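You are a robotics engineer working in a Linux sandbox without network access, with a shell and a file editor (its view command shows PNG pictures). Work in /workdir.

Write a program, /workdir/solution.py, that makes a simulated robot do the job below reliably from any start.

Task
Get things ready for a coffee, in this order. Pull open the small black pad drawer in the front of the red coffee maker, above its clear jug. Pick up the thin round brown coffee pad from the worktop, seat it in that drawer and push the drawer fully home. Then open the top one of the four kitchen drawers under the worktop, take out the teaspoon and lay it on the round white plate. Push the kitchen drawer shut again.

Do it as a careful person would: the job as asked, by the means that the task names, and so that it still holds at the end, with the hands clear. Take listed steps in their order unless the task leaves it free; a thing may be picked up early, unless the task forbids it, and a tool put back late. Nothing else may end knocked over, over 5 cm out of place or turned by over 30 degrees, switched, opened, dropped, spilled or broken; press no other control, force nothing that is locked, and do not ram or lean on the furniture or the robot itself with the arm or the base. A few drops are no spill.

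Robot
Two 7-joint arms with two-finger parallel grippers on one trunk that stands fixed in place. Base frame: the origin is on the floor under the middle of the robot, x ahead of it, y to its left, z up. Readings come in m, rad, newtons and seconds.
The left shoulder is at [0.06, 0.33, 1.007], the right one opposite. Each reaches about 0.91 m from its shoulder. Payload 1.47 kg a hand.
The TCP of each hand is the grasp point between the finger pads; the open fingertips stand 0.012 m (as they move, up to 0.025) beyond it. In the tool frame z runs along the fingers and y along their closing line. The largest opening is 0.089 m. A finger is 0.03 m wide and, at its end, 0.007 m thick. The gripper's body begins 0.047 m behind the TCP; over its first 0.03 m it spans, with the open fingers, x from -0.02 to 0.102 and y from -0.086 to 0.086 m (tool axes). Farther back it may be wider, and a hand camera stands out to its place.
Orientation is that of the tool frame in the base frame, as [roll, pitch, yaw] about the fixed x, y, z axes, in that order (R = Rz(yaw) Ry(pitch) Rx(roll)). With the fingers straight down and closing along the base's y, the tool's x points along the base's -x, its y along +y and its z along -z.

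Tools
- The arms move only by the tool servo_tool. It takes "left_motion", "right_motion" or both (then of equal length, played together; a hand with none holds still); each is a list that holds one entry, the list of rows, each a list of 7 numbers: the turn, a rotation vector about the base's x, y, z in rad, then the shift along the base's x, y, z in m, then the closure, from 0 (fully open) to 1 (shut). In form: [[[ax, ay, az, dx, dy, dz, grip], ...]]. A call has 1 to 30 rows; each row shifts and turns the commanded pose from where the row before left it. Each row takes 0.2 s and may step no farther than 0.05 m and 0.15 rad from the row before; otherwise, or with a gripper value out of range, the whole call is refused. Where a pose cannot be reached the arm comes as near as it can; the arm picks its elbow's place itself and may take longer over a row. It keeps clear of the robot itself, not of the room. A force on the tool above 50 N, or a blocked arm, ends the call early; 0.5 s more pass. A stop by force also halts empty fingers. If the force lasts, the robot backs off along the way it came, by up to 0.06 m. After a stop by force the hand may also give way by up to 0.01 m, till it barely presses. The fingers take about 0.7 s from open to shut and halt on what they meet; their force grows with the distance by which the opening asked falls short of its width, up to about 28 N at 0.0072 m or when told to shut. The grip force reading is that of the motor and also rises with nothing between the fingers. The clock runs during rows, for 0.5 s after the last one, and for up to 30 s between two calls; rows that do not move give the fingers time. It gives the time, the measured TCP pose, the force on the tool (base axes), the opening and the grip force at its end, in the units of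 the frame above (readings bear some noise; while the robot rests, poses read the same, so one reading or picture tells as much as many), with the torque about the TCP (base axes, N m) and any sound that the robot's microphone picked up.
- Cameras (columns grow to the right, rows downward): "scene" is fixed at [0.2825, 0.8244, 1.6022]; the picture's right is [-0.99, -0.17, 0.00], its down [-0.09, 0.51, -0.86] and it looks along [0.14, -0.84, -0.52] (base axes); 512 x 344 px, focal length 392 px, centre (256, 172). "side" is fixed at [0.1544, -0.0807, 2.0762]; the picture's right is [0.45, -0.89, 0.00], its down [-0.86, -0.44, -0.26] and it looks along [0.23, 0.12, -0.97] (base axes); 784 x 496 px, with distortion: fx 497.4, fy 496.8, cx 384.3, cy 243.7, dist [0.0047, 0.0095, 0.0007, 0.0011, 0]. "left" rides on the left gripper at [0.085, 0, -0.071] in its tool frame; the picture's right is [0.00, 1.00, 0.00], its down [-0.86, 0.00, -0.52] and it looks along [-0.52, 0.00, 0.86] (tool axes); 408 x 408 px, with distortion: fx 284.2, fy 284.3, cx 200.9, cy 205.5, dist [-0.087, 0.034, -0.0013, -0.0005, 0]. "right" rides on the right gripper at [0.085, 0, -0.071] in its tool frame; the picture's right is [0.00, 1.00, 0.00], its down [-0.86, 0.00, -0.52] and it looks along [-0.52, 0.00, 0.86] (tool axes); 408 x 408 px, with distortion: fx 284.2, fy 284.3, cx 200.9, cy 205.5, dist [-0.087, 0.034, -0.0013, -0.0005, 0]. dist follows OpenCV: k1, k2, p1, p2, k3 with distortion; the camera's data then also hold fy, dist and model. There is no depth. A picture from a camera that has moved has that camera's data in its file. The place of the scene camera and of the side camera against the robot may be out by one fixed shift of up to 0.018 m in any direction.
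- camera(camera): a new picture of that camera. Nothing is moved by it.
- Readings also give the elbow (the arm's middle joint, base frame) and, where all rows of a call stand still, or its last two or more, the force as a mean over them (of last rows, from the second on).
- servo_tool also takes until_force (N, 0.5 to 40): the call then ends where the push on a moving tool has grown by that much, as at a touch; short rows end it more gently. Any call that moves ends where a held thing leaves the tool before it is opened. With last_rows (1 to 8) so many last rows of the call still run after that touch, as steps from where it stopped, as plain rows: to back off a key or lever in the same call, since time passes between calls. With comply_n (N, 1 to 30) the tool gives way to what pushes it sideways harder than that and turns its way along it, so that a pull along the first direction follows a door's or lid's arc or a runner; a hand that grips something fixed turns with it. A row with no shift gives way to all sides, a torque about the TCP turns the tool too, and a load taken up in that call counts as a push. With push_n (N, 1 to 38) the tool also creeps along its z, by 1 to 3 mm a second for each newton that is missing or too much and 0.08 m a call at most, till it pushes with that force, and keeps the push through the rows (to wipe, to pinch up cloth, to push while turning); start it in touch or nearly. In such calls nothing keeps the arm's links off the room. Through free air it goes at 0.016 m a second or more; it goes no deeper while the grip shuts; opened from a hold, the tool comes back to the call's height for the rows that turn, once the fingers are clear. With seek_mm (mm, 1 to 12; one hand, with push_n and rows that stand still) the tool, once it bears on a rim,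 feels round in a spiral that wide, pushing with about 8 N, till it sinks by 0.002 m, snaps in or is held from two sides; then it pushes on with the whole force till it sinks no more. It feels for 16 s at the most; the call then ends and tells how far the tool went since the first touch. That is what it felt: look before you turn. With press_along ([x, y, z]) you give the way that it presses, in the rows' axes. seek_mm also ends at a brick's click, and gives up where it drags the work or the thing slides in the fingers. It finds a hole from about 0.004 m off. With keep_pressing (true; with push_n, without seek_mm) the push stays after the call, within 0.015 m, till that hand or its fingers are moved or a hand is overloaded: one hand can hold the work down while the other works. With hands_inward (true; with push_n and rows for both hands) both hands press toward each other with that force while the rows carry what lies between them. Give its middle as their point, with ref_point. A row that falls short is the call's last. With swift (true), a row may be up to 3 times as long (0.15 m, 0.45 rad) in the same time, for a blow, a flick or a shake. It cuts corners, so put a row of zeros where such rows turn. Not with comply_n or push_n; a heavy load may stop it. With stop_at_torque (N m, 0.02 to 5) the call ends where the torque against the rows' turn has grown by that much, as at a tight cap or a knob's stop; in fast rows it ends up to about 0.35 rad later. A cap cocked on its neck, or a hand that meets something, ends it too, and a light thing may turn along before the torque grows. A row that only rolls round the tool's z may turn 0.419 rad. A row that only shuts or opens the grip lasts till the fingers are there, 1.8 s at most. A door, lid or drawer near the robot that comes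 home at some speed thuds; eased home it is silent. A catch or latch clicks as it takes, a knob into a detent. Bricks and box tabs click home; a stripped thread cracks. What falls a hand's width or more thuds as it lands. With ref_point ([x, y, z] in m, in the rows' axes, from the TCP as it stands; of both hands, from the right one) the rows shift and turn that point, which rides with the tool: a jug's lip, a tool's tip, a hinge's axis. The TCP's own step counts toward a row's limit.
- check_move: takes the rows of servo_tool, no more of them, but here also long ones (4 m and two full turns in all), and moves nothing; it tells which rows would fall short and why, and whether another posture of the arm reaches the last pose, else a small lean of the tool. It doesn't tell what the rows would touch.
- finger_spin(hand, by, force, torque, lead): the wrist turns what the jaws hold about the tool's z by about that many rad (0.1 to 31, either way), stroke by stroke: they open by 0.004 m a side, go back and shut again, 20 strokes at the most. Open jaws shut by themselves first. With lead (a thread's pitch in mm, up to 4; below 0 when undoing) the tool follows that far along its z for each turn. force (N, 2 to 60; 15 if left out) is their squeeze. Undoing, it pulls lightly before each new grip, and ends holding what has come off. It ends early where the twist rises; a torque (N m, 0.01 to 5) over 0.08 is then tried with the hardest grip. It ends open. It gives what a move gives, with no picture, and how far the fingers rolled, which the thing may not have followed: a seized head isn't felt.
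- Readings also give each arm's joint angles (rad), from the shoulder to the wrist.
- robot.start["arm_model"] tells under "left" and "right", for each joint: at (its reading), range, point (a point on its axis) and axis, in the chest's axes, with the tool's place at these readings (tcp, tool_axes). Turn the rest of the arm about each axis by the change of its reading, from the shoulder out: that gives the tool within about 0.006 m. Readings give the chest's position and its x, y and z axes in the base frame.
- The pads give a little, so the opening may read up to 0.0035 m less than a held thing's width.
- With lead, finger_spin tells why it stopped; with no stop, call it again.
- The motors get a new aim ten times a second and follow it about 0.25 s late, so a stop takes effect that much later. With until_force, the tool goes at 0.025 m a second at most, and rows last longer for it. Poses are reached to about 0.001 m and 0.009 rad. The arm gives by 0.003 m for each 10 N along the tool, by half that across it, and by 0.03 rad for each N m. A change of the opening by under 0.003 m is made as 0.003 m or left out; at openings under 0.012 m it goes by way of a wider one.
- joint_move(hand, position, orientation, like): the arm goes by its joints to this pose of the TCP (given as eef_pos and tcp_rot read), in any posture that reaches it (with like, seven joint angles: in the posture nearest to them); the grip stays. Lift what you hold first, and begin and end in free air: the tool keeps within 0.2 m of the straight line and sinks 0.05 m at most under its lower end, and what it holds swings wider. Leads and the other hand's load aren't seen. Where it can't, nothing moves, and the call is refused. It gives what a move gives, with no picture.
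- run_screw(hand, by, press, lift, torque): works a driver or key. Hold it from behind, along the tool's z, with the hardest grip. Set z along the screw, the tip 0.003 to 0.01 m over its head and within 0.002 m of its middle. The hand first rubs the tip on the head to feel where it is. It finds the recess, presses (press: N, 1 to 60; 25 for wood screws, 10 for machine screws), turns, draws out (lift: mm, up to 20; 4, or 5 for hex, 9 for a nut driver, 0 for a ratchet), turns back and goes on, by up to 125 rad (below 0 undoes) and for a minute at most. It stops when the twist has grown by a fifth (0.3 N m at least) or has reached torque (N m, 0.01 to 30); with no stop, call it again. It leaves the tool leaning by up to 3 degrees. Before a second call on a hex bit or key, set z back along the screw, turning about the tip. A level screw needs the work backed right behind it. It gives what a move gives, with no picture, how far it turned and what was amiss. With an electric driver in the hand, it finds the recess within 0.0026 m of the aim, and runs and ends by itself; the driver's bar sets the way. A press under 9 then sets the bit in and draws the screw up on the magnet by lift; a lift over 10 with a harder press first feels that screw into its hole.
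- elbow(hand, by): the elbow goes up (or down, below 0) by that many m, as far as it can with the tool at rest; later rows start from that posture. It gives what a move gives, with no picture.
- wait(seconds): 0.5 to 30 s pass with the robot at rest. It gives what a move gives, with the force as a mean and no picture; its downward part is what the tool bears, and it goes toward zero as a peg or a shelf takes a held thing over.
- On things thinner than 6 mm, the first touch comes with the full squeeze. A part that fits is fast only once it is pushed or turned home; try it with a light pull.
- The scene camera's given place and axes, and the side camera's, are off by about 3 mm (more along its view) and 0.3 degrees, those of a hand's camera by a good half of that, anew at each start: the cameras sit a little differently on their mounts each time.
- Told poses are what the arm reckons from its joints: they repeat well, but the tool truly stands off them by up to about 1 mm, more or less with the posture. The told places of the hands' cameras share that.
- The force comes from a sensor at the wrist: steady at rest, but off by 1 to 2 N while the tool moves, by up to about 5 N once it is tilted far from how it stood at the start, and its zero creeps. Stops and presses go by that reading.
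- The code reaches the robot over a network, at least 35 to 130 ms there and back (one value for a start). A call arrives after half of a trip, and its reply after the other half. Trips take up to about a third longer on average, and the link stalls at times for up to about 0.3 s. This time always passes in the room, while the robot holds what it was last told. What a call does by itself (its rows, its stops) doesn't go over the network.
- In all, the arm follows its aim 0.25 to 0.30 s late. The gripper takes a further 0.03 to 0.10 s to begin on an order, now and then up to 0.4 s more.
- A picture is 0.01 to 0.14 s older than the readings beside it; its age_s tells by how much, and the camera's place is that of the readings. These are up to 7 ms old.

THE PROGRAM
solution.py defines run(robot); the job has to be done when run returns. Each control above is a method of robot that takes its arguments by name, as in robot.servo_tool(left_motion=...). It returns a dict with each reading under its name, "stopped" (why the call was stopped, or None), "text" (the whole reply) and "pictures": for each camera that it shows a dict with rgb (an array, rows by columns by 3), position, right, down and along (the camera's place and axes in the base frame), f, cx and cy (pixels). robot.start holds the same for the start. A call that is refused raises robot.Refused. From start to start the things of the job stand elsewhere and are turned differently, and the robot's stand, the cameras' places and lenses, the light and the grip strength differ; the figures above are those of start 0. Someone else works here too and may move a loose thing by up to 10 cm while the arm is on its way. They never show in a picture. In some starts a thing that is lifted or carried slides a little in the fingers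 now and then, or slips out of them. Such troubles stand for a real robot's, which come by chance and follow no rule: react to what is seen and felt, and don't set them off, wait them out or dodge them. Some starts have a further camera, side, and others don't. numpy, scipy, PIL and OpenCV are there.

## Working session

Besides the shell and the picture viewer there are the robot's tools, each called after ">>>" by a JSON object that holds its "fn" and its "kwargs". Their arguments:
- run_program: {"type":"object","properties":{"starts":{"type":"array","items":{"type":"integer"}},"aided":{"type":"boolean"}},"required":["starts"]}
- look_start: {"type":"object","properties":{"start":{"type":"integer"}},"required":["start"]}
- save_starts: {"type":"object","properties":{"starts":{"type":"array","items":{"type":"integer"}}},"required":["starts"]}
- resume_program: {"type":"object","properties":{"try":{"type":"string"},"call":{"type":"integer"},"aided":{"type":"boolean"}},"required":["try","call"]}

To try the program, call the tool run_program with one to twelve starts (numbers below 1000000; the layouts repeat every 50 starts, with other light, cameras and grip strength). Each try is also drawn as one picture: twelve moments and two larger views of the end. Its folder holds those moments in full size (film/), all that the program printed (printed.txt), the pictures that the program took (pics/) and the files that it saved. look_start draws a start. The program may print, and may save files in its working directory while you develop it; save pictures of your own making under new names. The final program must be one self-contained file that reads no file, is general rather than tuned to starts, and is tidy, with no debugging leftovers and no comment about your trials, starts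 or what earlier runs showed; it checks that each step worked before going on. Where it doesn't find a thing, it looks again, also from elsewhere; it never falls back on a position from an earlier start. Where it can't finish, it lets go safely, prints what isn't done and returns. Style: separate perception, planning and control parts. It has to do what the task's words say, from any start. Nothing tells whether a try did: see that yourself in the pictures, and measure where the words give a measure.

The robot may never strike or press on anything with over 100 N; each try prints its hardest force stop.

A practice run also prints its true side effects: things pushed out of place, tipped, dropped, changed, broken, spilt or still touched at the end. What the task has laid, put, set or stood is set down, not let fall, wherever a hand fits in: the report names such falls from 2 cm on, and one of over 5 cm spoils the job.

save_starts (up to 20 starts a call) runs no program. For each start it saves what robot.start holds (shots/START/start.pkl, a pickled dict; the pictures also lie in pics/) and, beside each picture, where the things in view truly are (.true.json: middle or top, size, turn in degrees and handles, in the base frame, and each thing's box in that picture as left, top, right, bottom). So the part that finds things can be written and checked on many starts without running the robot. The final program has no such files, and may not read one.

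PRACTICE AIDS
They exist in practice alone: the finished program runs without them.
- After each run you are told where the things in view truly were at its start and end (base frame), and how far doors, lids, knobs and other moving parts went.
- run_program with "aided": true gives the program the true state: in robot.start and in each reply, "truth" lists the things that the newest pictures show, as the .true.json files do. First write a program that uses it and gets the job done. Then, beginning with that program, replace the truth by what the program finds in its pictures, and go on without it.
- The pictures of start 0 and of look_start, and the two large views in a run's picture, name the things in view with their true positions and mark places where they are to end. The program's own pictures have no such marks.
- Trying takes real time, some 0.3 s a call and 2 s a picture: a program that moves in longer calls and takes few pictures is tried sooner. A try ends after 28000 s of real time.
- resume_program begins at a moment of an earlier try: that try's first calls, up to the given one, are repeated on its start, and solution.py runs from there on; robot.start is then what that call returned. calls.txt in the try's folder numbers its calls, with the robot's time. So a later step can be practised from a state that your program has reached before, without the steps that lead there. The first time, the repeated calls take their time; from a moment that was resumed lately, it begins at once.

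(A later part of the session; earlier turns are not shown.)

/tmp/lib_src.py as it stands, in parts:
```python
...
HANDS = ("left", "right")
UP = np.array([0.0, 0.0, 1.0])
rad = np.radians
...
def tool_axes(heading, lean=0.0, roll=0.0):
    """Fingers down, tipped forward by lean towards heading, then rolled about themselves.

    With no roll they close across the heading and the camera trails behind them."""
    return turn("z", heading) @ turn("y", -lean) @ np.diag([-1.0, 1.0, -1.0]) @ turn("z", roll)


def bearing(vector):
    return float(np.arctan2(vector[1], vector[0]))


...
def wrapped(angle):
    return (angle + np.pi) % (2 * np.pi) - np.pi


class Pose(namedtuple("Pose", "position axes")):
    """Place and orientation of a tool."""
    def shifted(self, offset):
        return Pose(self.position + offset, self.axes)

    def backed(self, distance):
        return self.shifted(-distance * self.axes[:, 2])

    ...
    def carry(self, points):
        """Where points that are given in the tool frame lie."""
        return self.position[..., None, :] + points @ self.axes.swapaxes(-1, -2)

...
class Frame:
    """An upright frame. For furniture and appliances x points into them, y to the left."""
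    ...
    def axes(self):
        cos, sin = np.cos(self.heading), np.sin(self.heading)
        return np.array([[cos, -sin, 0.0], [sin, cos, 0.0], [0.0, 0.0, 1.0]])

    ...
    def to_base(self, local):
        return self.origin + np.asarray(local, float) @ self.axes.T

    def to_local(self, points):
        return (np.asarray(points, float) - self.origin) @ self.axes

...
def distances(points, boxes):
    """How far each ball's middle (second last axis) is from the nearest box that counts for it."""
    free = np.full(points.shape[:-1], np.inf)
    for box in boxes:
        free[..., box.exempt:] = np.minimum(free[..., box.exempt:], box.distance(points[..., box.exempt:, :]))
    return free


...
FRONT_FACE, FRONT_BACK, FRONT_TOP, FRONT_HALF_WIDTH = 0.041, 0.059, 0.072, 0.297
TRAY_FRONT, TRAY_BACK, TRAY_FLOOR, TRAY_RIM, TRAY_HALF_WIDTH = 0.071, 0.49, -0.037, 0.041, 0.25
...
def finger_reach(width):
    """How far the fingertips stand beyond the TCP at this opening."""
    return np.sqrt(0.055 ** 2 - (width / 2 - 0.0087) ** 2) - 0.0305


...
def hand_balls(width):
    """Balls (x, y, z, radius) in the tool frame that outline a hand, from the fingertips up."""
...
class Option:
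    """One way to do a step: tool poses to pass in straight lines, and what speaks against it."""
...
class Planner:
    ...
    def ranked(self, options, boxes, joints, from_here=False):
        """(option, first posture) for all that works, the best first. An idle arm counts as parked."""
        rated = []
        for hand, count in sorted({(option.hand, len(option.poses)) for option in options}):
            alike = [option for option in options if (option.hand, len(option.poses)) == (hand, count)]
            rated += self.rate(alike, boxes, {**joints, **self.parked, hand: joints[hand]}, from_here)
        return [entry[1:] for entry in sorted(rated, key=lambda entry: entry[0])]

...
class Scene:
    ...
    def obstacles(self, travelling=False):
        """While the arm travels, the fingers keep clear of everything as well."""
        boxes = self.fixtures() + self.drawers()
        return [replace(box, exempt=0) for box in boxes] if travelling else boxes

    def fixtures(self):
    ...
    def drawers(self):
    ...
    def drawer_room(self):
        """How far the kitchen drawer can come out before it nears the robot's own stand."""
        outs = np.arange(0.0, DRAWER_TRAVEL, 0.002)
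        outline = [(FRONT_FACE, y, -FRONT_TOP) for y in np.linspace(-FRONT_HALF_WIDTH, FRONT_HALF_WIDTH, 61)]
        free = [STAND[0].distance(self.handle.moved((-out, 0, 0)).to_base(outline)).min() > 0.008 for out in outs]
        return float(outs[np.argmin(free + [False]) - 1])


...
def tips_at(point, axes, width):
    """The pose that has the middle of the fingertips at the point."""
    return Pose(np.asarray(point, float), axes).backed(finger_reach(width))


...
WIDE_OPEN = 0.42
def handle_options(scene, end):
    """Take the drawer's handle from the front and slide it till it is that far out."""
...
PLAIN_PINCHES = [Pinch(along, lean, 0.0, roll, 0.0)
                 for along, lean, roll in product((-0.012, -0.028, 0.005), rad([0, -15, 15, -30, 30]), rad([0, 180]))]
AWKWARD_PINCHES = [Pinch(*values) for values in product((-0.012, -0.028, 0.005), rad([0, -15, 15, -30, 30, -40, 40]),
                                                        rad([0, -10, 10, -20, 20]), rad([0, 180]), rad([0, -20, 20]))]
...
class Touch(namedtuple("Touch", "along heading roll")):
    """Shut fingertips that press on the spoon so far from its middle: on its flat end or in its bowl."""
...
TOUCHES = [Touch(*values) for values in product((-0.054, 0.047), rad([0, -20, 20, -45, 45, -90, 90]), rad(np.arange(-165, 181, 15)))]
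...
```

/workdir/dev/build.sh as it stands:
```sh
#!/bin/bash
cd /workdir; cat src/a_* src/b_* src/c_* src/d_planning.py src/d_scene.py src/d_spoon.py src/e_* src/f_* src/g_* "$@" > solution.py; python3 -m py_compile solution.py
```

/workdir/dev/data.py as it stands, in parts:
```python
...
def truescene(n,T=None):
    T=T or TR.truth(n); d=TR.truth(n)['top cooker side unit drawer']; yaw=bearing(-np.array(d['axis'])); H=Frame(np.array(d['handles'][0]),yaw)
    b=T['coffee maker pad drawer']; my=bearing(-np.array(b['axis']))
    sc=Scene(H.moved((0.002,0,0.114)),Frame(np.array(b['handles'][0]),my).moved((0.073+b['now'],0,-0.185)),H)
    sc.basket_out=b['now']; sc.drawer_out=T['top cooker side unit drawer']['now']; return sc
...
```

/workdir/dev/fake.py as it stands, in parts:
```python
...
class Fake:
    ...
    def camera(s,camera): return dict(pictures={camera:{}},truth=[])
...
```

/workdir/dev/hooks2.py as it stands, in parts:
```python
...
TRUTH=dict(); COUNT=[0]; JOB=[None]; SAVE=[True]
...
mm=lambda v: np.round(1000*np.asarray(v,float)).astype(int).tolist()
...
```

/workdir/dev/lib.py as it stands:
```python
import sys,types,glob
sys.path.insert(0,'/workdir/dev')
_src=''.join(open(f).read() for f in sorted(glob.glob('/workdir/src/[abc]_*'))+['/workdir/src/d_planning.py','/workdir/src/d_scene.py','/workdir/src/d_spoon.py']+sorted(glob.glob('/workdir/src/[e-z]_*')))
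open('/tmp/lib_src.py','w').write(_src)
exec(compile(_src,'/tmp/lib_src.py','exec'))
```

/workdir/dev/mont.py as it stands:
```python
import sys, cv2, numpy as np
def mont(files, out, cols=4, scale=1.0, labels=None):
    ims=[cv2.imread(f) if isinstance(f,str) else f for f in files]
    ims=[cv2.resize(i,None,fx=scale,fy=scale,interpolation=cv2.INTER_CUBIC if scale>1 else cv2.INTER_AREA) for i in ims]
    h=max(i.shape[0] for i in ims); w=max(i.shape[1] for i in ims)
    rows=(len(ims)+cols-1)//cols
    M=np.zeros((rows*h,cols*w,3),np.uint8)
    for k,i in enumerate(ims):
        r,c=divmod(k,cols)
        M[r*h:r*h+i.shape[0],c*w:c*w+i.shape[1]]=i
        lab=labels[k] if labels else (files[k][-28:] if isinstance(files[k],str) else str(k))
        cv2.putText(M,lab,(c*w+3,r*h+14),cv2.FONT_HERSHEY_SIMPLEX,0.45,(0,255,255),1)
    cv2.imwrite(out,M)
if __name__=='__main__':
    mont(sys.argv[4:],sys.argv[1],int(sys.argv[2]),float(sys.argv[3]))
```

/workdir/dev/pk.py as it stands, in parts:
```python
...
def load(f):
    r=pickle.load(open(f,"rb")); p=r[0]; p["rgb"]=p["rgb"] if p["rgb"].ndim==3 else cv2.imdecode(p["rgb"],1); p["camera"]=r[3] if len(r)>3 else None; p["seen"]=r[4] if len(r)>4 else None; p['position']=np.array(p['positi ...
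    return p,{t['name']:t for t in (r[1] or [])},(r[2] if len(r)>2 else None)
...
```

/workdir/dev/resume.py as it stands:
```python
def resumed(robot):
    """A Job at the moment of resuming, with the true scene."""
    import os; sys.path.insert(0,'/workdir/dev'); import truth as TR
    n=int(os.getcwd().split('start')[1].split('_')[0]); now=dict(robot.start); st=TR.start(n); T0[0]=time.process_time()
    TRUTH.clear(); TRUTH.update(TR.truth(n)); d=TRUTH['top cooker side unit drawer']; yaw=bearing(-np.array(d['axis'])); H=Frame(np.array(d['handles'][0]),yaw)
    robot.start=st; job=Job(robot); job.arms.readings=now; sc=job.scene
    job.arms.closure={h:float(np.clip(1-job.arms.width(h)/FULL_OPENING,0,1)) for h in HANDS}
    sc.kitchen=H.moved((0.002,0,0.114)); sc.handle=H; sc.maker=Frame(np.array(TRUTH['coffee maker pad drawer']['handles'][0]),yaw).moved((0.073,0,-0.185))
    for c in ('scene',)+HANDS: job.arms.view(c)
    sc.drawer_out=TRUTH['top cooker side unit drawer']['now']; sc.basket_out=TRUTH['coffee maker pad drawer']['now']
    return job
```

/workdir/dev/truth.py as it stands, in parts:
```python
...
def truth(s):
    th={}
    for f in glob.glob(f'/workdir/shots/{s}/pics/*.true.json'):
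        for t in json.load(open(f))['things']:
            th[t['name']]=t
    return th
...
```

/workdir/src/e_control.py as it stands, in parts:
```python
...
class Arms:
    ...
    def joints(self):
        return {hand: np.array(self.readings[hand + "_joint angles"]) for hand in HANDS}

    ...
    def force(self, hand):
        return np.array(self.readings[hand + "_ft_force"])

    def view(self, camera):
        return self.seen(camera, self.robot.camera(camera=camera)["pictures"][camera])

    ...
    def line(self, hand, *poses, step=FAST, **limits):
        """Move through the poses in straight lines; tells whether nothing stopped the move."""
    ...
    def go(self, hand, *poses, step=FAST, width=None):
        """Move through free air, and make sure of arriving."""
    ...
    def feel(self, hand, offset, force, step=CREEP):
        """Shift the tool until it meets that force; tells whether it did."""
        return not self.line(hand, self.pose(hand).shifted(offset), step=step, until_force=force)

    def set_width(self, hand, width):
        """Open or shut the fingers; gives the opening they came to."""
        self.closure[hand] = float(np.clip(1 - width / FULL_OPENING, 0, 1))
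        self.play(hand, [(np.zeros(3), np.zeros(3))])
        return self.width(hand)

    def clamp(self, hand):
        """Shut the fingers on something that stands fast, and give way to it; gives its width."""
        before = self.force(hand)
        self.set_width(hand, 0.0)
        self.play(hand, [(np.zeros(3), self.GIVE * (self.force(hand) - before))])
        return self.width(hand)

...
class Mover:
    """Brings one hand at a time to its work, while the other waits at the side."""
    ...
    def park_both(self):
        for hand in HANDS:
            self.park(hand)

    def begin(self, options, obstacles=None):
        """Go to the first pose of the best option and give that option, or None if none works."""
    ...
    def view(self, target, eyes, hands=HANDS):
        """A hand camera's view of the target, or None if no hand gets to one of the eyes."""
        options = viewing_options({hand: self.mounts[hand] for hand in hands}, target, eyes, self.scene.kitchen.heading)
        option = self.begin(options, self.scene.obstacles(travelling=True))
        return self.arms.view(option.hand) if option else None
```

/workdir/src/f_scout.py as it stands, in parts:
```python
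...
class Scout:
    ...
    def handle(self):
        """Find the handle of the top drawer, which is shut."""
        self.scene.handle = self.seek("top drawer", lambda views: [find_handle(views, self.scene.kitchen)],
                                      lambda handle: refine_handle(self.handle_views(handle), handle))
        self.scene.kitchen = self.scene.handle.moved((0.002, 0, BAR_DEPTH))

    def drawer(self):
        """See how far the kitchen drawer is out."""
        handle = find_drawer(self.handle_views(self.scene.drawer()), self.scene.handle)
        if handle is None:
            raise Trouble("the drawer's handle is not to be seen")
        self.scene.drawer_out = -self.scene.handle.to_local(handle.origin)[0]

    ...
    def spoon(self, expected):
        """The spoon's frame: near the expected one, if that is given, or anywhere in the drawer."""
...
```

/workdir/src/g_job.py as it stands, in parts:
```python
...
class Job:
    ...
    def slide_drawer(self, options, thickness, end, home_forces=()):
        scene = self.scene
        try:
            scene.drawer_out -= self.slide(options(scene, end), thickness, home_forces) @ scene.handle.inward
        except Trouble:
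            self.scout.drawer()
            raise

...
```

View /workdir/runs/021_start35/film.png

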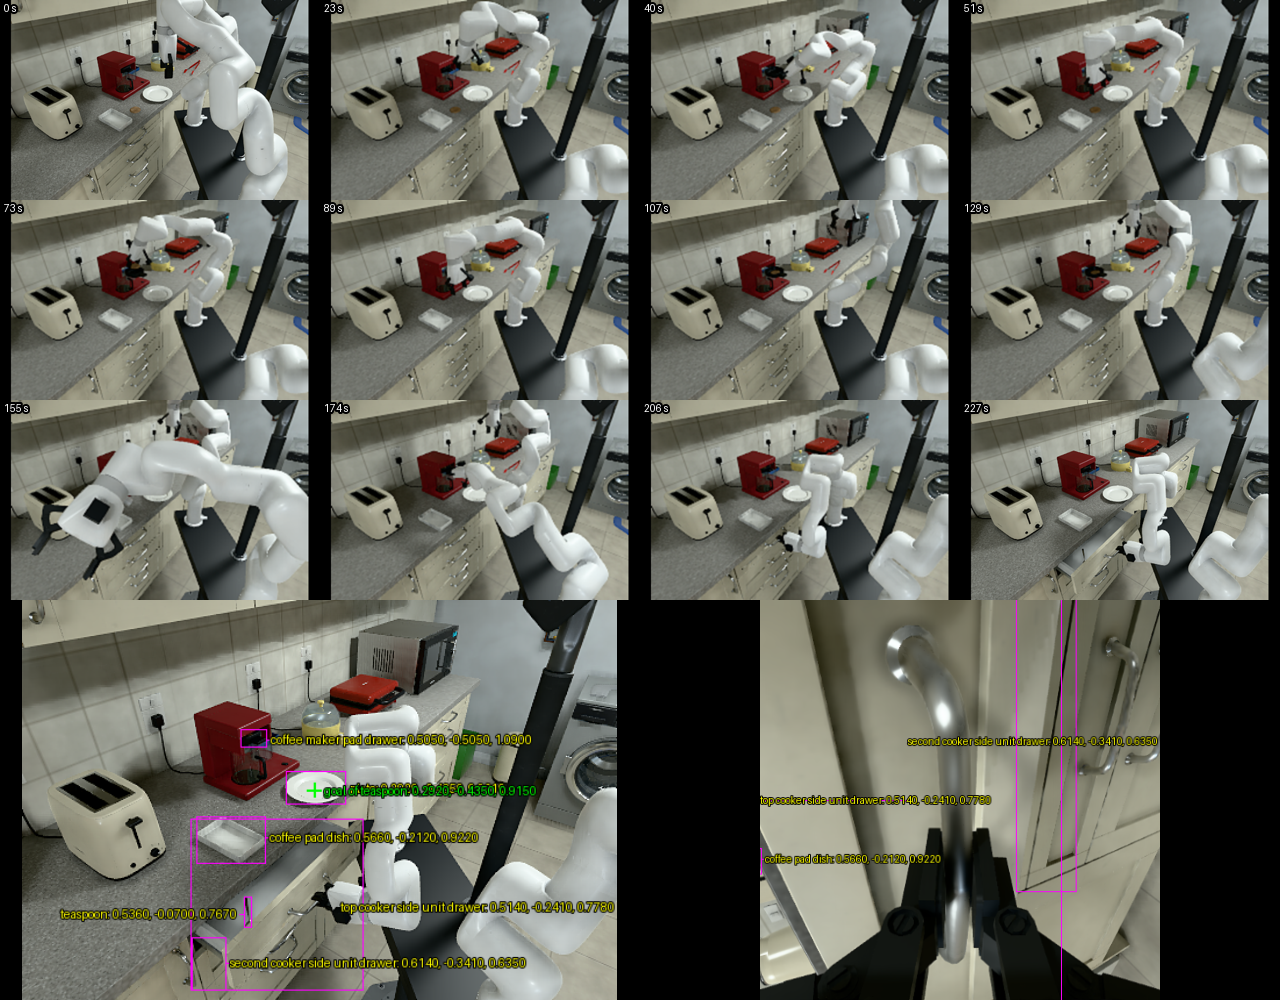

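```bash
cd /workdir; cat dev/truth.py | head -20; grep -n "" runs/019_start28/calls.txt | sed -n '112,130p' | cut -c1-110; grep -E "STEP|HANDLE" runs/019_start28/log.txt | head -8
cat > dev/x2.py <<'E'
def run(robot):
    job=resumed(robot); sc=job.scene; A=job.arms; M=job.mover; H=sc.handle; M.park_both(); print('out',sc.drawer_out)
    def pose(x,ztip,roll,lean=0): 
        ax=tool_axes(H.heading,lean,roll); p=H.to_base((x,0,0)); p[2]=ztip
        return tips_at(p,ax,0.0)
    def probe(h,d):
        A.feel(h,d,3,step=0.003); ok=A.readings['stopped']; p=A.pose(h); return p if ok else None
    tip=lambda p: p.position+finger_reach(0)*p.axes[:,2]
    # -x side (roll 0: camera trails) against the worktop's edge
    for roll,x0,name in ((0,-0.075,'-x'),(rad(90),-0.075,'y'),(rad(30),-0.08,'30'),(rad(60),-0.08,'60')):
        o=job.begin([Option(h,[pose(x0,0.96,r),pose(x0,0.765,r),pose(-0.03,0.765,r)],0.0) for h in HANDS for r in {roll,-roll}],sc.fixtures()[2:3]); h=o.hand
        r=roll if np.allclose(o.poses[0].axes,pose(0,0,roll).axes) else -roll; out=[]
        for z in (0.86,0.84,0.83,0.82,0.81,0.80,0.79,0.78,0.77,0.762):
            A.go(h,pose(x0,z,r),step=0.012); p=probe(h,0.08*H.inward)
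            out.append((mm(z),None if p is None else round(1000*(0.002-H.to_local(tip(p))[0]),1))); A.go(h,pose(x0,z,r),step=0.012)
        print(name,out); A.go(h,pose(x0,0.96,r))
E
dev/build.sh dev/hooks2.py dev/resume.py dev/x2.py
```

```text
import pickle, json, glob
import numpy as np
def truth(s):
    th={}
    for f in glob.glob(f'/workdir/shots/{s}/pics/*.true.json'):
        for t in json.load(open(f))['things']:
            th[t['name']]=t
    return th
def start(s):
    return pickle.load(open(f'/workdir/shots/{s}/start.pkl','rb'))
def frame(th):
    d=th['top cooker side unit drawer']
    v=np.array(d['centre'][:2])-np.array(d['handles'][0][:2])
    a=-np.array(d['axis'][:2]); yaw=np.arctan2(a[1],a[0])
    return np.array(d['handles'][0][:2]),yaw
if __name__=='__main__':
  for s in range(40):
    th=truth(s); d=start(s)
    o,yaw=frame(th)
    R=np.array([[np.cos(yaw),np.sin(yaw)],[-np.sin(yaw),np.cos(yaw)]])
112:112 160.7 s servo_tool
113:113 165.6 s servo_tool
114:114 166.8 s servo_tool
115:115 167.8 s servo_tool
116:116 171.8 s joint_move
117:117 173.4 s joint_move
118:118 175.1 s joint_move
119:119 175.2 s check_move
120:120 176.2 s servo_tool
121:121 176.9 s servo_tool
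122:122 180.8 s servo_tool
123:123 182.7 s servo_tool
124:124 183.4 s servo_tool
125:125 188.4 s servo_tool
126:126 189.6 s servo_tool
127:127 190.8 s servo_tool
128:128 192.7 s joint_move
129:129 195.1 s joint_move
130:130 196.9 s joint_move
STEP pull open the pad drawer 1 t 0.0
STEP seat the coffee pad in its drawer 1 t 44.8
STEP push the pad drawer home 1 t 85.5
STEP open the top kitchen drawer 1 t 118.9
  HANDLE err [-1, 1, 3] -0.1 out 0 true 0 room 300
STEP lay the teaspoon on the plate 1 t 190.8
STEP lay the teaspoon on the plate 2 t 273.5
STEP lay the teaspoon on the plate 3 t 281.6
```

>>> {"fn": "resume_program", "kwargs": {"try": "019_start28", "call": 127, "aided": true}}

```text
start 28: the program ran to its end; ended at 438 s after 144 calls; force stops 0; side effects: none; picture: runs/022_start28/film.png
truly, at the start (base frame, m): coffee maker pad drawer middle [0.714, 0.0, 1.09], slid to -0.0 (shut 0.0, open 0.115); coffee pad middle [0.463, 0.114, 0.915], turned 134.0 degrees; coffee basket top [0.725, 0.0, 1.083], turned -90.0 degrees; top cooker side unit drawer middle [0.675, 0.193, 0.778], slid to 0.0 (shut 0.0, open 0.475); plate 2h top [0.55, -0.17, 0.915], turned 0.0 degrees; coffee pad dish middle [0.55, 0.25, 0.922], turned -90.0 degrees; tongs middle [0.495, -0.625, 0.925], turned 95.0 degrees
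truly, at the end (base frame, m): coffee maker pad drawer middle [0.713, 0.001, 1.09], slid to 0.0 (shut 0.0, open 0.115); coffee pad middle [0.725, 0.002, 1.089], turned 135.0 degrees; top cooker side unit drawer middle [0.375, 0.193, 0.778], slid to 0.2995 (shut 0.0, open 0.475); teaspoon middle [0.373, 0.236, 0.767], turned -161.0 degrees; plate 2h top [0.549, -0.17, 0.915], turned 0.0 degrees; coffee pad dish middle [0.55, 0.25, 0.922], turned -90.0 degrees; coffee jug middle [0.703, 0.001, 0.992], turned -90.0 degrees; plate middle [0.549, -0.17, 0.921], turned 0.0 degrees
truly, parts that move: coffee maker pad drawer slides from 0 (shut) to 115 (open) mm: -0 at the start, -0 to 111.6 on the way, 0 at the end; top cooker side unit drawer slides from 0 (shut) to 475 (open) mm: 0 at the start, 0 to 299.6 on the way, 299.5 at the end; coffee maker switch turns from -10 (shut) to 10 (open) degrees: -10 at the start, -10 to -10 on the way, -10 at the end; toaster browning dial turns from 0 (shut) to 250 (open) degrees: 100 at the start, 100 to 100 on the way, 100 at the end; second cooker side unit drawer slides from 0 (shut) to 475 (open) mm: 0 at the start, 0 to 0 on the way, 0 at the end; egg boiler switch turns from -10 (shut) to 10 (open) degrees: -10 at the start, -10 to -10 on the way, -10 at the end; third cooker side unit drawer slides from 0 (shut) to 475 (open) mm: 0 at the start, 0 to 0 on the way, 0 at the end
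out 0.2995
-x [(860, np.float64(18.0)), (840, np.float64(17.6)), (830, np.float64(23.1)), (820, np.float64(25.2)), (810, np.float64(26.4)), (800, np.float64(57.2)), (790, np.float64(56.4)), (780, np.float64(57.1)), (770, np.float64(56.3)), (762, np.float64(57.5))]
y [(860, np.float64(24.2)), (840, np.float64(53.6)), (830, np.float64(53.7)), (820, np.float64(53.8)), (810, np.float64(53.7)), (800, np.float64(52.8)), (790, np.float64(52.6)), (780, np.float64(52.7)), (770, np.float64(53.0)), (762, np.float64(51.8))]
30 [(860, np.float64(22.2)), (840, np.float64(37.4)), (830, np.float64(40.5)), (820, np.float64(40.6)), (810, np.float64(40.2)), (800, np.float64(57.5)), (790, np.float64(57.0)), (780, np.float64(56.5)), (770, np.float64(57.7)), (762, np.float64(57.6))]
60 [(860, np.float64(25.4)), (840, np.float64(49.5)), (830, np.float64(49.6)), (820, np.float64(52.2)), (810, np.float64(51.9)), (800, np.float64(52.2)), (790, np.float64(52.2)), (780, np.float64(51.4)), (770, np.float64(51.1)), (762, np.float64(50.6))]
```

```bash
cd /workdir; cat > dev/x1.py <<'E'
def run(robot):
    job=resumed(robot); sc=job.scene; A=job.arms; job.mover.park_both()
    o=job.begin(handle_options(sc,sc.drawer_out+0.03),sc.fixtures()); h=o.hand
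    A.line(h,o.poses[1],step=0.012); A.clamp(h); p=A.pose(h)
    A.feel(h,-0.06*sc.handle.inward,25); print('moved',mm((p.position-A.pose(h).position)@sc.handle.inward),'from',sc.drawer_out,'room',sc.drawer_room(),A.force(h))
    A.set_width(h,0.04); A.go(h,A.pose(h).backed(0.06))
E
dev/build.sh dev/hooks2.py dev/resume.py dev/x1.py
```

```text
(no output)
```

>>> {"fn": "resume_program", "kwargs": {"try": "019_start1", "call": 105, "aided": true}}

```text
start 1: the program ran to its end; ended at 155 s after 17 calls; force stops 0; side effects: none; picture: runs/023_start1/film.png
truly, at the start (base frame, m): coffee maker pad drawer middle [0.54, -0.54, 1.09], slid to -0.0 (shut 0.0, open 0.115); coffee pad middle [0.542, -0.353, 0.915], turned -14.0 degrees; top cooker side unit drawer middle [0.649, -0.376, 0.778], slid to 0.0 (shut 0.0, open 0.475); plate 2h top [0.337, -0.476, 0.915], turned -132.0 degrees; egg boiler switch middle [0.166, -0.818, 0.943], turned to -10.0 degrees (shut -10.0, open 10.0); egg boiler lid middle [0.234, -0.898, 1.023], turned -135.0 degrees; plate middle [0.337, -0.476, 0.921], turned -132.0 degrees; coffee maker switch middle [0.414, -0.612, 0.943], turned to -10.0 degrees (shut -10.0, open 10.0); coffee maker tank middle [0.493, -0.688, 1.01], turned -135.0 degrees; egg boiler middle [0.218, -0.882, 0.945], turned -135.0 degrees
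truly, at the end (base frame, m): coffee maker pad drawer middle [0.539, -0.54, 1.09], slid to 0.0 (shut 0.0, open 0.115); coffee pad middle [0.543, -0.548, 1.089], turned 10.0 degrees; top cooker side unit drawer middle [0.514, -0.241, 0.778], slid to 0.1909 (shut 0.0, open 0.475); teaspoon middle [0.473, -0.281, 0.767], turned -65.0 degrees; plate 2h top [0.337, -0.476, 0.915], turned -132.0 degrees; coffee pad dish middle [0.601, -0.247, 0.922], turned -135.0 degrees
truly, parts that move: coffee maker pad drawer slides from 0 (shut) to 115 (open) mm: -0 at the start, -0 to 110.8 on the way, 0 at the end; top cooker side unit drawer slides from 0 (shut) to 475 (open) mm: 0 at the start, 0 to 191.1 on the way, 190.9 at the end; egg boiler switch turns from -10 (shut) to 10 (open) degrees: -10 at the start, -10 to -10 on the way, -10 at the end; coffee maker switch turns from -10 (shut) to 10 (open) degrees: -10 at the start, -10 to -10 on the way, -10 at the end; toaster browning dial turns from 0 (shut) to 250 (open) degrees: 100 at the start, 100 to 100 on the way, 100 at the end; toaster lever slides from 0 (shut) to 76 (open) mm: -0 at the start, -0 to -0 on the way, -0 at the end; toaster cancel button slides from 0 (shut) to 2 (open) mm: -0 at the start, -0 to -0 on the way, -0 at the end; second cooker side unit drawer slides from 0 (shut) to 475 (open) mm: 0 at the start, 0 to 0 on the way, 0 at the end
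moved 18 from 0.1733 room 0.176 [ 0.9 -0.3 -0.3]
```

>>> {"fn": "resume_program", "kwargs": {"try": "019_start3", "call": 124, "aided": true}}

```text
start 3: the program ran to its end; ended at 202 s after 18 calls; force stops 0; side effects: none; picture: runs/024_start3/film.png
truly, at the start (base frame, m): coffee maker pad drawer middle [0.858, 0.151, 1.09], slid to -0.0 (shut 0.0, open 0.115); coffee pad middle [0.651, 0.102, 0.915], turned -124.0 degrees; coffee basket top [0.866, 0.159, 1.083], turned -45.0 degrees; top cooker side unit drawer middle [0.694, 0.26, 0.778], slid to 0.0 (shut 0.0, open 0.475); plate 2h top [0.8, -0.084, 0.915], turned 45.0 degrees
truly, at the end (base frame, m): coffee maker pad drawer middle [0.859, 0.151, 1.09], slid to 0.0 (shut 0.0, open 0.115); coffee pad middle [0.867, 0.158, 1.089], turned -125.0 degrees; coffee basket top [0.868, 0.159, 1.083], turned -45.0 degrees; top cooker side unit drawer middle [0.514, 0.08, 0.778], slid to 0.255 (shut 0.0, open 0.475); teaspoon middle [0.665, 0.027, 0.767], turned -64.0 degrees; plate 2h top [0.8, -0.084, 0.915], turned 45.0 degrees; coffee pad dish middle [0.566, 0.212, 0.922], turned -45.0 degrees
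truly, parts that move: coffee maker pad drawer slides from 0 (shut) to 115 (open) mm: -0 at the start, -0 to 110.8 on the way, 0 at the end; top cooker side unit drawer slides from 0 (shut) to 475 (open) mm: 0 at the start, 0 to 255.2 on the way, 255 at the end; coffee maker switch turns from -10 (shut) to 10 (open) degrees: -10 at the start, -10 to -10 on the way, -10 at the end; toaster browning dial turns from 0 (shut) to 250 (open) degrees: 100 at the start, 100 to 100 on the way, 100 at the end; toaster cancel button slides from 0 (shut) to 2 (open) mm: -0 at the start, -0 to -0 on the way, -0 at the end; toaster lever slides from 0 (shut) to 76 (open) mm: -0 at the start, -0 to -0 on the way, -0 at the end; second cooker side unit drawer slides from 0 (shut) to 475 (open) mm: 0 at the start, 0 to 0 on the way, 0 at the end; third cooker side unit drawer slides from 0 (shut) to 475 (open) mm: 0 at the start, 0 to 0 on the way, 0 at the end
moved 16 from 0.2397 room 0.24 [ 1.1  1.  -0.2]
```

```bash
cd /workdir; cat > dev/x2.py <<'E'
def run(robot):
    job=resumed(robot); sc=job.scene; A=job.arms; M=job.mover; H=sc.handle; M.park_both()
    job.slide_drawer(rim_options,0.018,0.19); A.view('scene'); sc.drawer_out=TRUTH['top cooker side unit drawer']['now']; print('out',sc.drawer_out)
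    D=sc.drawer(); res=[]
    def pose(x,ztip,roll,w): 
        ax=tool_axes(H.heading,0,roll); p=D.to_base((FRONT_FACE-x,-0.17,0)); p[2]=ztip
        return tips_at(p,ax,w)
    for roll,w,xs in ((180,0,range(20,135,6)),(135,0,range(26,110,8)),(90,0,range(12,66,6)),(90,0.026,range(26,76,6)),(0,0,range(18,66,6))):
        r=rad(roll)
        o=job.begin([Option(h,[pose(0.03,0.92,s*r,w),pose(0.03,0.75,s*r,w),pose(0.1,0.75,s*r,w)],w,0,dict(s=s,hold=Touch(0,0,0))) for h in HANDS for s in (1,-1)],sc.fixtures()[2:3]); h=o.hand; r*=o.notes['s']; out=[]
        for x in xs:
            x/=1000; top=pose(x,0.87,r,w); A.go(h,top,step=0.02); felt=A.feel(h,-0.16*UP,3,step=0.005); p=A.pose(h); A.view('scene')
            res.append((roll,w,x,felt,p.position,p.axes,TRUTH['top cooker side unit drawer']['now'])); out.append((mm(x),mm(0.868-p.position[2]-(-finger_reach(w))) if felt else None)); A.go(h,top,step=0.02)
        print(roll,w,out); A.go(h,pose(0.03,0.93,r,w))
    pickle.dump(res,open('probes.pk','wb'))
E
dev/build.sh dev/hooks2.py dev/resume.py dev/x2.py
```

```text
(no output)
```

>>> {"fn": "resume_program", "kwargs": {"try": "019_start28", "call": 127, "aided": true}}

```text
start 28: the program crashed; ended at 571 s after 205 calls; force stops 0; side effects: none; picture: runs/025_start28/film.png
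truly, at the start (base frame, m): coffee maker pad drawer middle [0.714, 0.0, 1.09], slid to -0.0 (shut 0.0, open 0.115); coffee pad middle [0.463, 0.114, 0.915], turned 134.0 degrees; coffee basket top [0.725, 0.0, 1.083], turned -90.0 degrees; top cooker side unit drawer middle [0.675, 0.193, 0.778], slid to 0.0 (shut 0.0, open 0.475); plate 2h top [0.55, -0.17, 0.915], turned 0.0 degrees; coffee pad dish middle [0.55, 0.25, 0.922], turned -90.0 degrees; tongs middle [0.495, -0.625, 0.925], turned 95.0 degrees
truly, at the end (base frame, m): coffee maker pad drawer middle [0.713, 0.001, 1.09], slid to 0.0 (shut 0.0, open 0.115); top cooker side unit drawer middle [0.504, 0.193, 0.778], slid to 0.1707 (shut 0.0, open 0.475); teaspoon middle [0.502, 0.236, 0.767], turned -161.0 degrees; plate 2h top [0.549, -0.17, 0.915], turned 0.0 degrees; plate middle [0.549, -0.17, 0.921], turned 0.0 degrees; coffee pad dish middle [0.55, 0.25, 0.922], turned -90.0 degrees
truly, parts that move: coffee maker pad drawer slides from 0 (shut) to 115 (open) mm: -0 at the start, -0 to -0 on the way, 0 at the end; top cooker side unit drawer slides from 0 (shut) to 475 (open) mm: 0 at the start, 0 to 299.5 on the way, 170.7 at the end; coffee maker switch turns from -10 (shut) to 10 (open) degrees: -10 at the start, -10 to -10 on the way, -10 at the end; egg boiler switch turns from -10 (shut) to 10 (open) degrees: -10 at the start, -10 to -10 on the way, -10 at the end
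out 0.1899
180 0 [(20, 72), (26, 72), (32, 131), (38, 128), (44, 124), (50, 120), (56, 117), (62, 102), (68, 99), (74, 95), (80, 91), (86, 91), (92, 91), (98, 96), (104, 117), (110, None), (116, None), (122, None), (128, None), (134, None)]
135 0 [(26, 59), (34, 72), (42, 87), (50, 91), (58, 92), (66, 95), (74, None), (82, None), (90, None), (98, None), (106, None)]
90 0 [(12, 55), (18, 58), (24, 59), (30, 61), (36, None), (42, None), (48, None), (54, None), (60, None)]
Traceback (most recent call last):
  File "solution.py", line 1883, in run
    o=job.begin([Option(h,[pose(0.03,0.92,s*r,w),pose(0.03,0.75,s*r,w),pose(0.1,0.75,s*r,w)],w,0,dict(s=s,hold=Touch(0,0,0))) for h in HANDS for s in (1,-1)],sc.fixtures()[2:3]); h=o.hand; r*=o.notes['s']; out=[]
  File "solution.py", line 1564, in begin
    raise Trouble("no hand has room and reach for it")
<run_path>.Trouble: no hand has room and reach for it
```

```bash
cd /workdir; cat > dev/t.py <<'E'
from data import *
for f in sorted(glob.glob('/workdir/runs/025_start28/*.pkl'))[4:]:
    p,T,rd=pk.load(f); sc=truescene(28,T); D=sc.drawer()
    h=min(HANDS,key=lambda h:rd[h+'_eef_pos'][2]); P=Pose(np.array(rd[h+'_eef_pos']),Rotation.from_euler('xyz',rd[h+'_tcp_rot']).as_matrix())
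    b=hand_balls(0.0); c=distances(P.carry(b[:,:3]),[sc.drawers()[-5]])-b[:,3]
    print(int(sc.drawer_out*1000),'roll',round(np.degrees(wrapped(bearing(P.axes[:,0])-D.heading))),'x',round(1000*(FRONT_FACE-D.to_local(P.position)[0]),1),'z',round(1000*(P.position[2]-0.868),1),'felt' if rd['stopped'] else '-','model',round(1000*c.min(),1),int(c.argmin())-len(b),end=' | ')
print(); print(np.round(1000*hand_balls(0.0)[::2][:22]).astype(int).tolist())
E
cd dev; python3 t.py
```

```text
189 roll 0 x 20.6 z -48.2 felt model -0.2 -36 | 188 roll 0 x 27.0 z -48.3 felt model 2.9 -37 | 187 roll 0 x 33.9 z -107.5 felt model -12.0 -6 | 188 roll 0 x 39.5 z -103.7 felt model -6.4 -6 | 188 roll 0 x 44.9 z -100.1 felt model -0.4 -8 | 188 roll 0 x 50.7 z -96.5 felt model -0.3 -8 | 189 roll 0 x 55.8 z -93.1 felt model 2.7 -9 | 189 roll 0 x 60.9 z -77.8 felt model -0.9 -9 | 190 roll 0 x 66.5 z -74.8 felt model -3.8 -9 | 190 roll 0 x 72.5 z -70.8 felt model -3.4 -9 | 190 roll 0 x 78.9 z -67.5 felt model -0.7 -9 | 189 roll 0 x 85.5 z -67.6 felt model -0.4 -9 | 189 roll 0 x 92.0 z -67.4 felt model -0.6 -9 | 188 roll 0 x 99.1 z -72.3 felt model -4.6 -9 | 183 roll 0 x 109.8 z -93.5 felt model -4.2 -9 | 183 roll 0 x 116.4 z -99.1 - model 3.1 -9 | 183 roll 0 x 122.5 z -98.6 - model 8.8 -9 | 183 roll 0 x 128.5 z -99.0 - model 15.0 -9 | 183 roll 0 x 134.9 z -99.1 - model 21.5 -9 | 183 roll 0 x 140.7 z -98.9 - model 27.0 -9 | 182 roll 45 x 32.1 z -35.2 felt model -2.0 -43 | 181 roll 45 x 42.7 z -48.3 felt model -0.0 -37 | 179 roll 45 x 52.2 z -63.0 felt model -0.6 -37 | 178 roll 45 x 60.4 z -66.7 felt model 0.1 -9 | 178 roll 45 x 69.0 z -67.9 felt model -0.5 -9 | 174 roll 45 x 80.9 z -71.2 felt model 0.6 -9 | 174 roll 45 x 89.4 z -133.1 - model 3.8 -9 | 174 roll 45 x 96.0 z -133.0 - model 10.1 -9 | 174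 roll 45 x 104.8 z -132.6 - model 19.2 -9 | 174 roll 45 x 113.0 z -133.1 - model 27.3 -9 | 174 roll 45 x 121.1 z -99.4 - model 35.4 -9 | 172 roll 90 x 29.3 z -31.2 felt model -8.6 -41 | 171 roll 90 x 35.6 z -34.3 felt model -2.3 -41 | 171 roll 90 x 42.3 z -35.6 felt model -2.6 -43 | 170 roll 90 x 48.5 z -36.8 felt model -3.2 -43 | 170 roll 90 x 55.2 z -132.4 - model 1.2 -43 | 170 roll 90 x 60.9 z -132.8 - model 7.1 -43 | 170 roll 90 x 67.3 z -133.5 - model 13.5 -43 | 170 roll 90 x 73.1 z -132.4 - model 19.1 -43 | 170 roll 90 x 79.0 z -131.9 - model 25.1 -43 | 
[[12, 3, 20, 5], [-12, 3, 20, 5], [9, 7, 6, 8], [-9, 7, 6, 8], [0, 5, -18, 15], [0, 45, -42, 9], [0, 27, -32, 11], [-9, 40, -60, 12], [18, 40, -60, 12], [-9, 36, -76, 15], [16, 36, -76, 15], [-8, 32, -91, 18], [15, 32, -91, 18], [-8, 27, -107, 21], [13, 27, -107, 21], [-8, 23, -122, 24], [11, 23, -122, 24], [-7, 19, -138, 28], [9, 19, -138, 28], [-52, 13, -89, 6], [-52, 13, -103, 6], [-52, 13, -118, 6]]
```

```bash
cd /workdir; cat > dev/x2.py <<'E'
def run(robot):
    job=resumed(robot); sc=job.scene; A=job.arms; M=job.mover; H=sc.handle; M.park_both()
    job.slide_drawer(rim_options,0.018,0.158)
    def now():
        for x in robot.camera(camera='scene')['truth']: TRUTH[x['name']]=x
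        return TRUTH['top cooker side unit drawer']['now']
    sc.drawer_out=now(); print('out',sc.drawer_out)
    def pose(lean,roll,side,up=0.0):
        ax=Rotation.from_rotvec(rad(side)*H.inward).as_matrix()@tool_axes(H.heading,rad(lean),rad(roll))
        x=FRONT_BACK-sc.drawer_out+0.037/np.cos(rad(lean))+0.102*np.tan(rad(lean))
        p=H.to_base((x,-0.1,0)); p[2]=0.767+up; return tips_at(p,ax,0.0)
    o=job.begin([Option(h,[pose(0,0,0,0.17),pose(0,0,0)],0.0,0,dict(hold=Touch(0,0,0))) for h in HANDS],sc.fixtures()[2:3]); h=o.hand
    for lean,roll,side in ((0,0,0),(8,0,0),(14,0,0),(-6,0,0),(8,8,0),(8,-8,0),(8,0,18),(8,0,-18)):
        P=pose(lean,roll,side); A.go(h,P.backed(0.07),step=0.01)
        if not A.line(h,P,step=0.004,until_force=3): print(lean,roll,side,'blocked',mm(A.pose(h).position-P.position)); A.go(h,P.backed(0.07),step=0.01); continue
        A.feel(h,0.03*H.inward,2,step=0.001); a=H.to_local(A.pose(h).position)[0]; n1=now()
        A.feel(h,-0.03*H.inward,2,step=0.001); b=H.to_local(A.pose(h).position)[0]; sc.drawer_out=now()
        print(lean,roll,side,'play',round(1000*(a-b),1),'least out',round(1000*(sc.drawer_out-(a-b)),1),mm(n1),mm(sc.drawer_out))
        P=pose(lean,roll,side); A.go(h,P,P.backed(0.07),step=0.005)
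E
dev/build.sh dev/hooks2.py dev/resume.py dev/x2.py
```

```text
(no output)
```

>>> {"fn": "resume_program", "kwargs": {"try": "019_start28", "call": 127, "aided": true}}

```text
start 28: the program ran to its end; ended at 313 s after 61 calls; force stops 0; side effects: none; picture: runs/026_start28/film.png
truly, at the start (base frame, m): coffee maker pad drawer middle [0.714, 0.0, 1.09], slid to -0.0 (shut 0.0, open 0.115); coffee pad middle [0.463, 0.114, 0.915], turned 134.0 degrees; coffee basket top [0.725, 0.0, 1.083], turned -90.0 degrees; top cooker side unit drawer middle [0.675, 0.193, 0.778], slid to 0.0 (shut 0.0, open 0.475); plate 2h top [0.55, -0.17, 0.915], turned 0.0 degrees; coffee pad dish middle [0.55, 0.25, 0.922], turned -90.0 degrees; tongs middle [0.495, -0.625, 0.925], turned 95.0 degrees
truly, at the end (base frame, m): coffee maker pad drawer middle [0.713, 0.001, 1.09], slid to 0.0 (shut 0.0, open 0.115); top cooker side unit drawer middle [0.515, 0.193, 0.778], slid to 0.1599 (shut 0.0, open 0.475); teaspoon middle [0.513, 0.236, 0.767], turned -161.0 degrees; plate 2h top [0.549, -0.17, 0.915], turned 0.0 degrees; coffee pad dish middle [0.55, 0.25, 0.922], turned -90.0 degrees; plate middle [0.549, -0.17, 0.921], turned 0.0 degrees; second cooker side unit drawer middle [0.675, 0.193, 0.635], slid to 0.0 (shut 0.0, open 0.475); coffee jug middle [0.703, 0.001, 0.992], turned -90.0 degrees; coffee maker switch middle [0.674, -0.139, 0.943], turned to -10.0 degrees (shut -10.0, open 10.0); toaster browning dial middle [0.642, 0.42, 0.948], turned to 100.0 degrees (shut 0.0, open 250.0)
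truly, parts that move: coffee maker pad drawer slides from 0 (shut) to 115 (open) mm: -0 at the start, -0 to -0 on the way, 0 at the end; top cooker side unit drawer slides from 0 (shut) to 475 (open) mm: 0 at the start, 0 to 299.5 on the way, 159.9 at the end; coffee maker switch turns from -10 (shut) to 10 (open) degrees: -10 at the start, -10 to -10 on the way, -10 at the end; egg boiler switch turns from -10 (shut) to 10 (open) degrees: -10 at the start, -10 to -10 on the way, -10 at the end; second cooker side unit drawer slides from 0 (shut) to 475 (open) mm: 0 at the start, 0 to 0 on the way, 0 at the end; toaster browning dial turns from 0 (shut) to 250 (open) degrees: 100 at the start, 100 to 100 on the way, 100 at the end; third cooker side unit drawer slides from 0 (shut) to 475 (open) mm: 0 at the start, 0 to 0 on the way, 0 at the end
out 0.158
0 0 0 play 15.0 least out 143.8 158 159
8 0 0 play 11.4 least out 148.1 159 160
14 0 0 play 15.3 least out 146.1 160 161
-6 0 0 play 7.3 least out 154.4 161 162
8 8 0 blocked [-2, 0, 4]
8 -8 0 blocked [-1, -1, 4]
8 0 18 blocked [-2, -5, 19]
8 0 -18 blocked [-3, 6, 19]
```

```bash
cd /workdir; cat > dev/x2.py <<'E'
def run(robot):
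    job=resumed(robot); sc=job.scene; A=job.arms; M=job.mover; H=sc.handle; M.park_both()
    o=job.begin(handle_options(sc,sc.drawer_out+0.03),sc.fixtures()); h=o.hand
    A.line(h,o.poses[1],step=0.012); A.clamp(h); A.feel(h,-0.06*sc.handle.inward,25); A.set_width(h,0.04); A.go(h,A.pose(h).backed(0.06))
    def now():
        for x in robot.camera(camera='scene')['truth']: TRUTH[x['name']]=x
        return TRUTH['top cooker side unit drawer']['now']
    sc.drawer_out=now(); print('out',sc.drawer_out)
    def pose(lean,z,dx=0):
        ax=tool_axes(H.heading,rad(lean),0); l=rad(lean)
        x=0.002-0.0555*np.cos(l)+0.105*np.sin(l)+dx
        p=H.to_base((x,0.03,0)); p[2]=z; return tips_at(p,ax,0.0)
    o=job.begin([Option(h,[pose(0,0.96),pose(0,0.767)],0.0,0,dict(hold=Touch(0,0,0))) for h in HANDS],sc.fixtures()[2:3]); h=o.hand
    tip=lambda: A.pose(h).position+finger_reach(0)*A.pose(h).axes[:,2]
    for lean in (0,4,8,13):
        A.go(h,pose(lean,0.83,-0.004),step=0.01); z=0.91-0.105*np.cos(rad(lean))-0.0555*np.sin(rad(lean))-0.0045
        ok=A.line(h,pose(lean,z,-0.004),step=0.002,until_force=4); z0=tip()[2]
        A.line(h,A.pose(h).shifted(0.005*H.inward),step=0.001); f0=A.force(h)@H.inward; x0=H.to_local(tip())[0]
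        A.feel(h,(0.765-tip()[2])*UP,14,step=0.001)
        print(lean,ok,mm(z0),'press',round(f0,1),round(1000*(x0-H.to_local(pose(lean,0).position+finger_reach(0)*pose(lean,0).axes[:,2])[0]),1),'depth',mm(tip()[2]),A.force(h),now())
        A.line(h,A.pose(h).shifted((0.83-tip()[2])*UP),step=0.004)
E
dev/build.sh dev/hooks2.py dev/resume.py dev/x2.py
```

```text
(no output)
```

>>> {"fn": "resume_program", "kwargs": {"try": "019_start35", "call": 170, "aided": true}}

```text
start 35: the program ran to its end; ended at 314 s after 52 calls; force stops 0; side effects: none; picture: runs/027_start35/film.png
truly, at the start (base frame, m): coffee maker pad drawer middle [0.505, -0.504, 1.09], slid to -0.0 (shut 0.0, open 0.115); coffee pad middle [0.451, -0.291, 0.915], turned -68.0 degrees; top cooker side unit drawer middle [0.614, -0.341, 0.778], slid to 0.0 (shut 0.0, open 0.475); plate 2h top [0.292, -0.435, 0.915], turned 30.0 degrees; plate middle [0.292, -0.435, 0.921], turned 30.0 degrees; coffee jug middle [0.498, -0.497, 0.992], turned -135.0 degrees; coffee maker switch middle [0.379, -0.577, 0.943], turned to -10.0 degrees (shut -10.0, open 10.0); coffee maker middle [0.493, -0.574, 1.035], turned -135.0 degrees; coffee maker tank middle [0.458, -0.652, 1.01], turned -135.0 degrees
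truly, at the end (base frame, m): coffee maker pad drawer middle [0.505, -0.505, 1.09], slid to 0.0 (shut 0.0, open 0.115); top cooker side unit drawer middle [0.514, -0.241, 0.778], slid to 0.1409 (shut 0.0, open 0.475); teaspoon middle [0.535, -0.07, 0.767], turned 96.0 degrees; plate 2h top [0.292, -0.435, 0.915], turned 30.0 degrees; coffee pad dish middle [0.566, -0.212, 0.922], turned -135.0 degrees; toaster browning dial middle [0.751, -0.156, 0.948], turned to 100.0 degrees (shut 0.0, open 250.0); plate middle [0.292, -0.435, 0.921], turned 30.0 degrees; second cooker side unit drawer middle [0.614, -0.341, 0.635], slid to 0.0 (shut 0.0, open 0.475); coffee jug middle [0.498, -0.498, 0.992], turned -135.0 degrees
truly, parts that move: coffee maker pad drawer slides from 0 (shut) to 115 (open) mm: -0 at the start, -0 to -0 on the way, 0 at the end; top cooker side unit drawer slides from 0 (shut) to 475 (open) mm: 0 at the start, 0 to 141.5 on the way, 140.9 at the end; coffee maker switch turns from -10 (shut) to 10 (open) degrees: -10 at the start, -10 to -10 on the way, -10 at the end; egg boiler switch turns from -10 (shut) to 10 (open) degrees: -10 at the start, -10 to -10 on the way, -10 at the end; toaster browning dial turns from 0 (shut) to 250 (open) degrees: 100 at the start, 100 to 100 on the way, 100 at the end; toaster lever slides from 0 (shut) to 76 (open) mm: -0 at the start, -0 to -0 on the way, -0 at the end; second cooker side unit drawer slides from 0 (shut) to 475 (open) mm: 0 at the start, 0 to 0 on the way, 0 at the end; third cooker side unit drawer slides from 0 (shut) to 475 (open) mm: 0 at the start, 0 to 0 on the way, 0 at the end
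out 0.141
0 False 837 press -0.1 1.3 depth 803 [-0.9  0.3  2.7] 0.1398
4 True 798 press -4.4 -0.1 depth 775 [ 0.1  3.3 -0.6] 0.1415
8 True 794 press -4.0 -0.5 depth 772 [ 0.8  2.4 -0.8] 0.1415
13 True 789 press -3.5 -0.5 depth 774 [-1.5  2.5  0.9] 0.1409
```

```bash
cd /workdir; cat > dev/sp.py <<'E'
from data import *
from fake import Fake
import lib
STOP={1:0.19,4:0.19,3:0.254}
SP={1:(0.074+0.173,-0.056,-20),3:(0.076+0.243,-0.144,-109),4:(-0.034+0.176,-0.029,110)}
def setup(n,out=None):
    sc=truescene(n); sc.drawer_out=out or STOP.get(n) or min(sc.drawer_room(),WIDE_OPEN); M=Mover(Fake(n,lib.__dict__),sc); M.park_both()
    return sc,M,np.array(TR.truth(n)['plate 2h']['top'])
def spoon_at(sc,x,y,yaw): return Frame(sc.drawer().to_base((x,y,TRAY_FLOOR)),sc.handle.heading+rad(yaw))
def txt(sc,s): return f"({mm(sc.handle.to_local(s.origin)[:2])},{round(np.degrees(wrapped(s.heading-sc.handle.heading)))})"
mm=lambda v: np.round(1000*np.asarray(v,float)).astype(int).tolist()
def attempt(sc,M,plate,spoon,verbose=True):
    J=M.arms.joints()
    for rnd in range(5):
        for name,holds,sk,plan in (('plain',PLAIN_PINCHES,pinch_sketches,carrying_options),('awk',AWKWARD_PINCHES,pinch_sketches,carrying_options),('drag',TOUCHES,touch_sketches,dragging_options)):
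            t=time.time(); S=sk(sc,spoon,plate,holds); Hs=M.planner.holds(S,J,12); found=None; nplan=0
            for hold in Hs:
                O=plan(sc,spoon,hold,plate); nplan+=bool(O); R=M.planner.ranked(O,sc.obstacles(),J)
                if R: found=R[0][0]; break
            if verbose: print('  ',txt(sc,spoon),name,'sketches',len(S),'holds',len(Hs),'ways',nplan,found and (found.hand,np.round(hold,3).tolist()),round(time.time()-t,1))
            if found: break
        if not found: return False
        if name!='drag': return True
        st=found.notes['stroke']; spoon=Frame(spoon.origin+(st[-1].position-st[0].position)*(1,1,0),spoon.heading)
    return False
if __name__=='__main__':
    for n in (1,4,3):
        sc,M,plate=setup(n); print(n,attempt(sc,M,plate,spoon_at(sc,*SP[n])))
E
cd dev; python3 sp.py
```

```text
   ([57, -56],-20) plain sketches 0 holds 0 ways 0 None 0.0
   ([57, -56],-20) awk sketches 0 holds 0 ways 0 None 0.1
   ([57, -56],-20) drag sketches 34 holds 12 ways 0 None 1.5
1 False
   ([-48, -29],110) plain sketches 42 holds 7 ways 1 ('right', [-0.028, -0.524, 0.0, 3.142, 0.0]) 1.5
4 True
   ([65, -144],-109) plain sketches 0 holds 0 ways 0 None 0.0
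   ([65, -144],-109) awk sketches 0 holds 0 ways 0 None 0.1
   ([65, -144],-109) drag sketches 2 holds 1 ways 0 None 1.0
3 False
```

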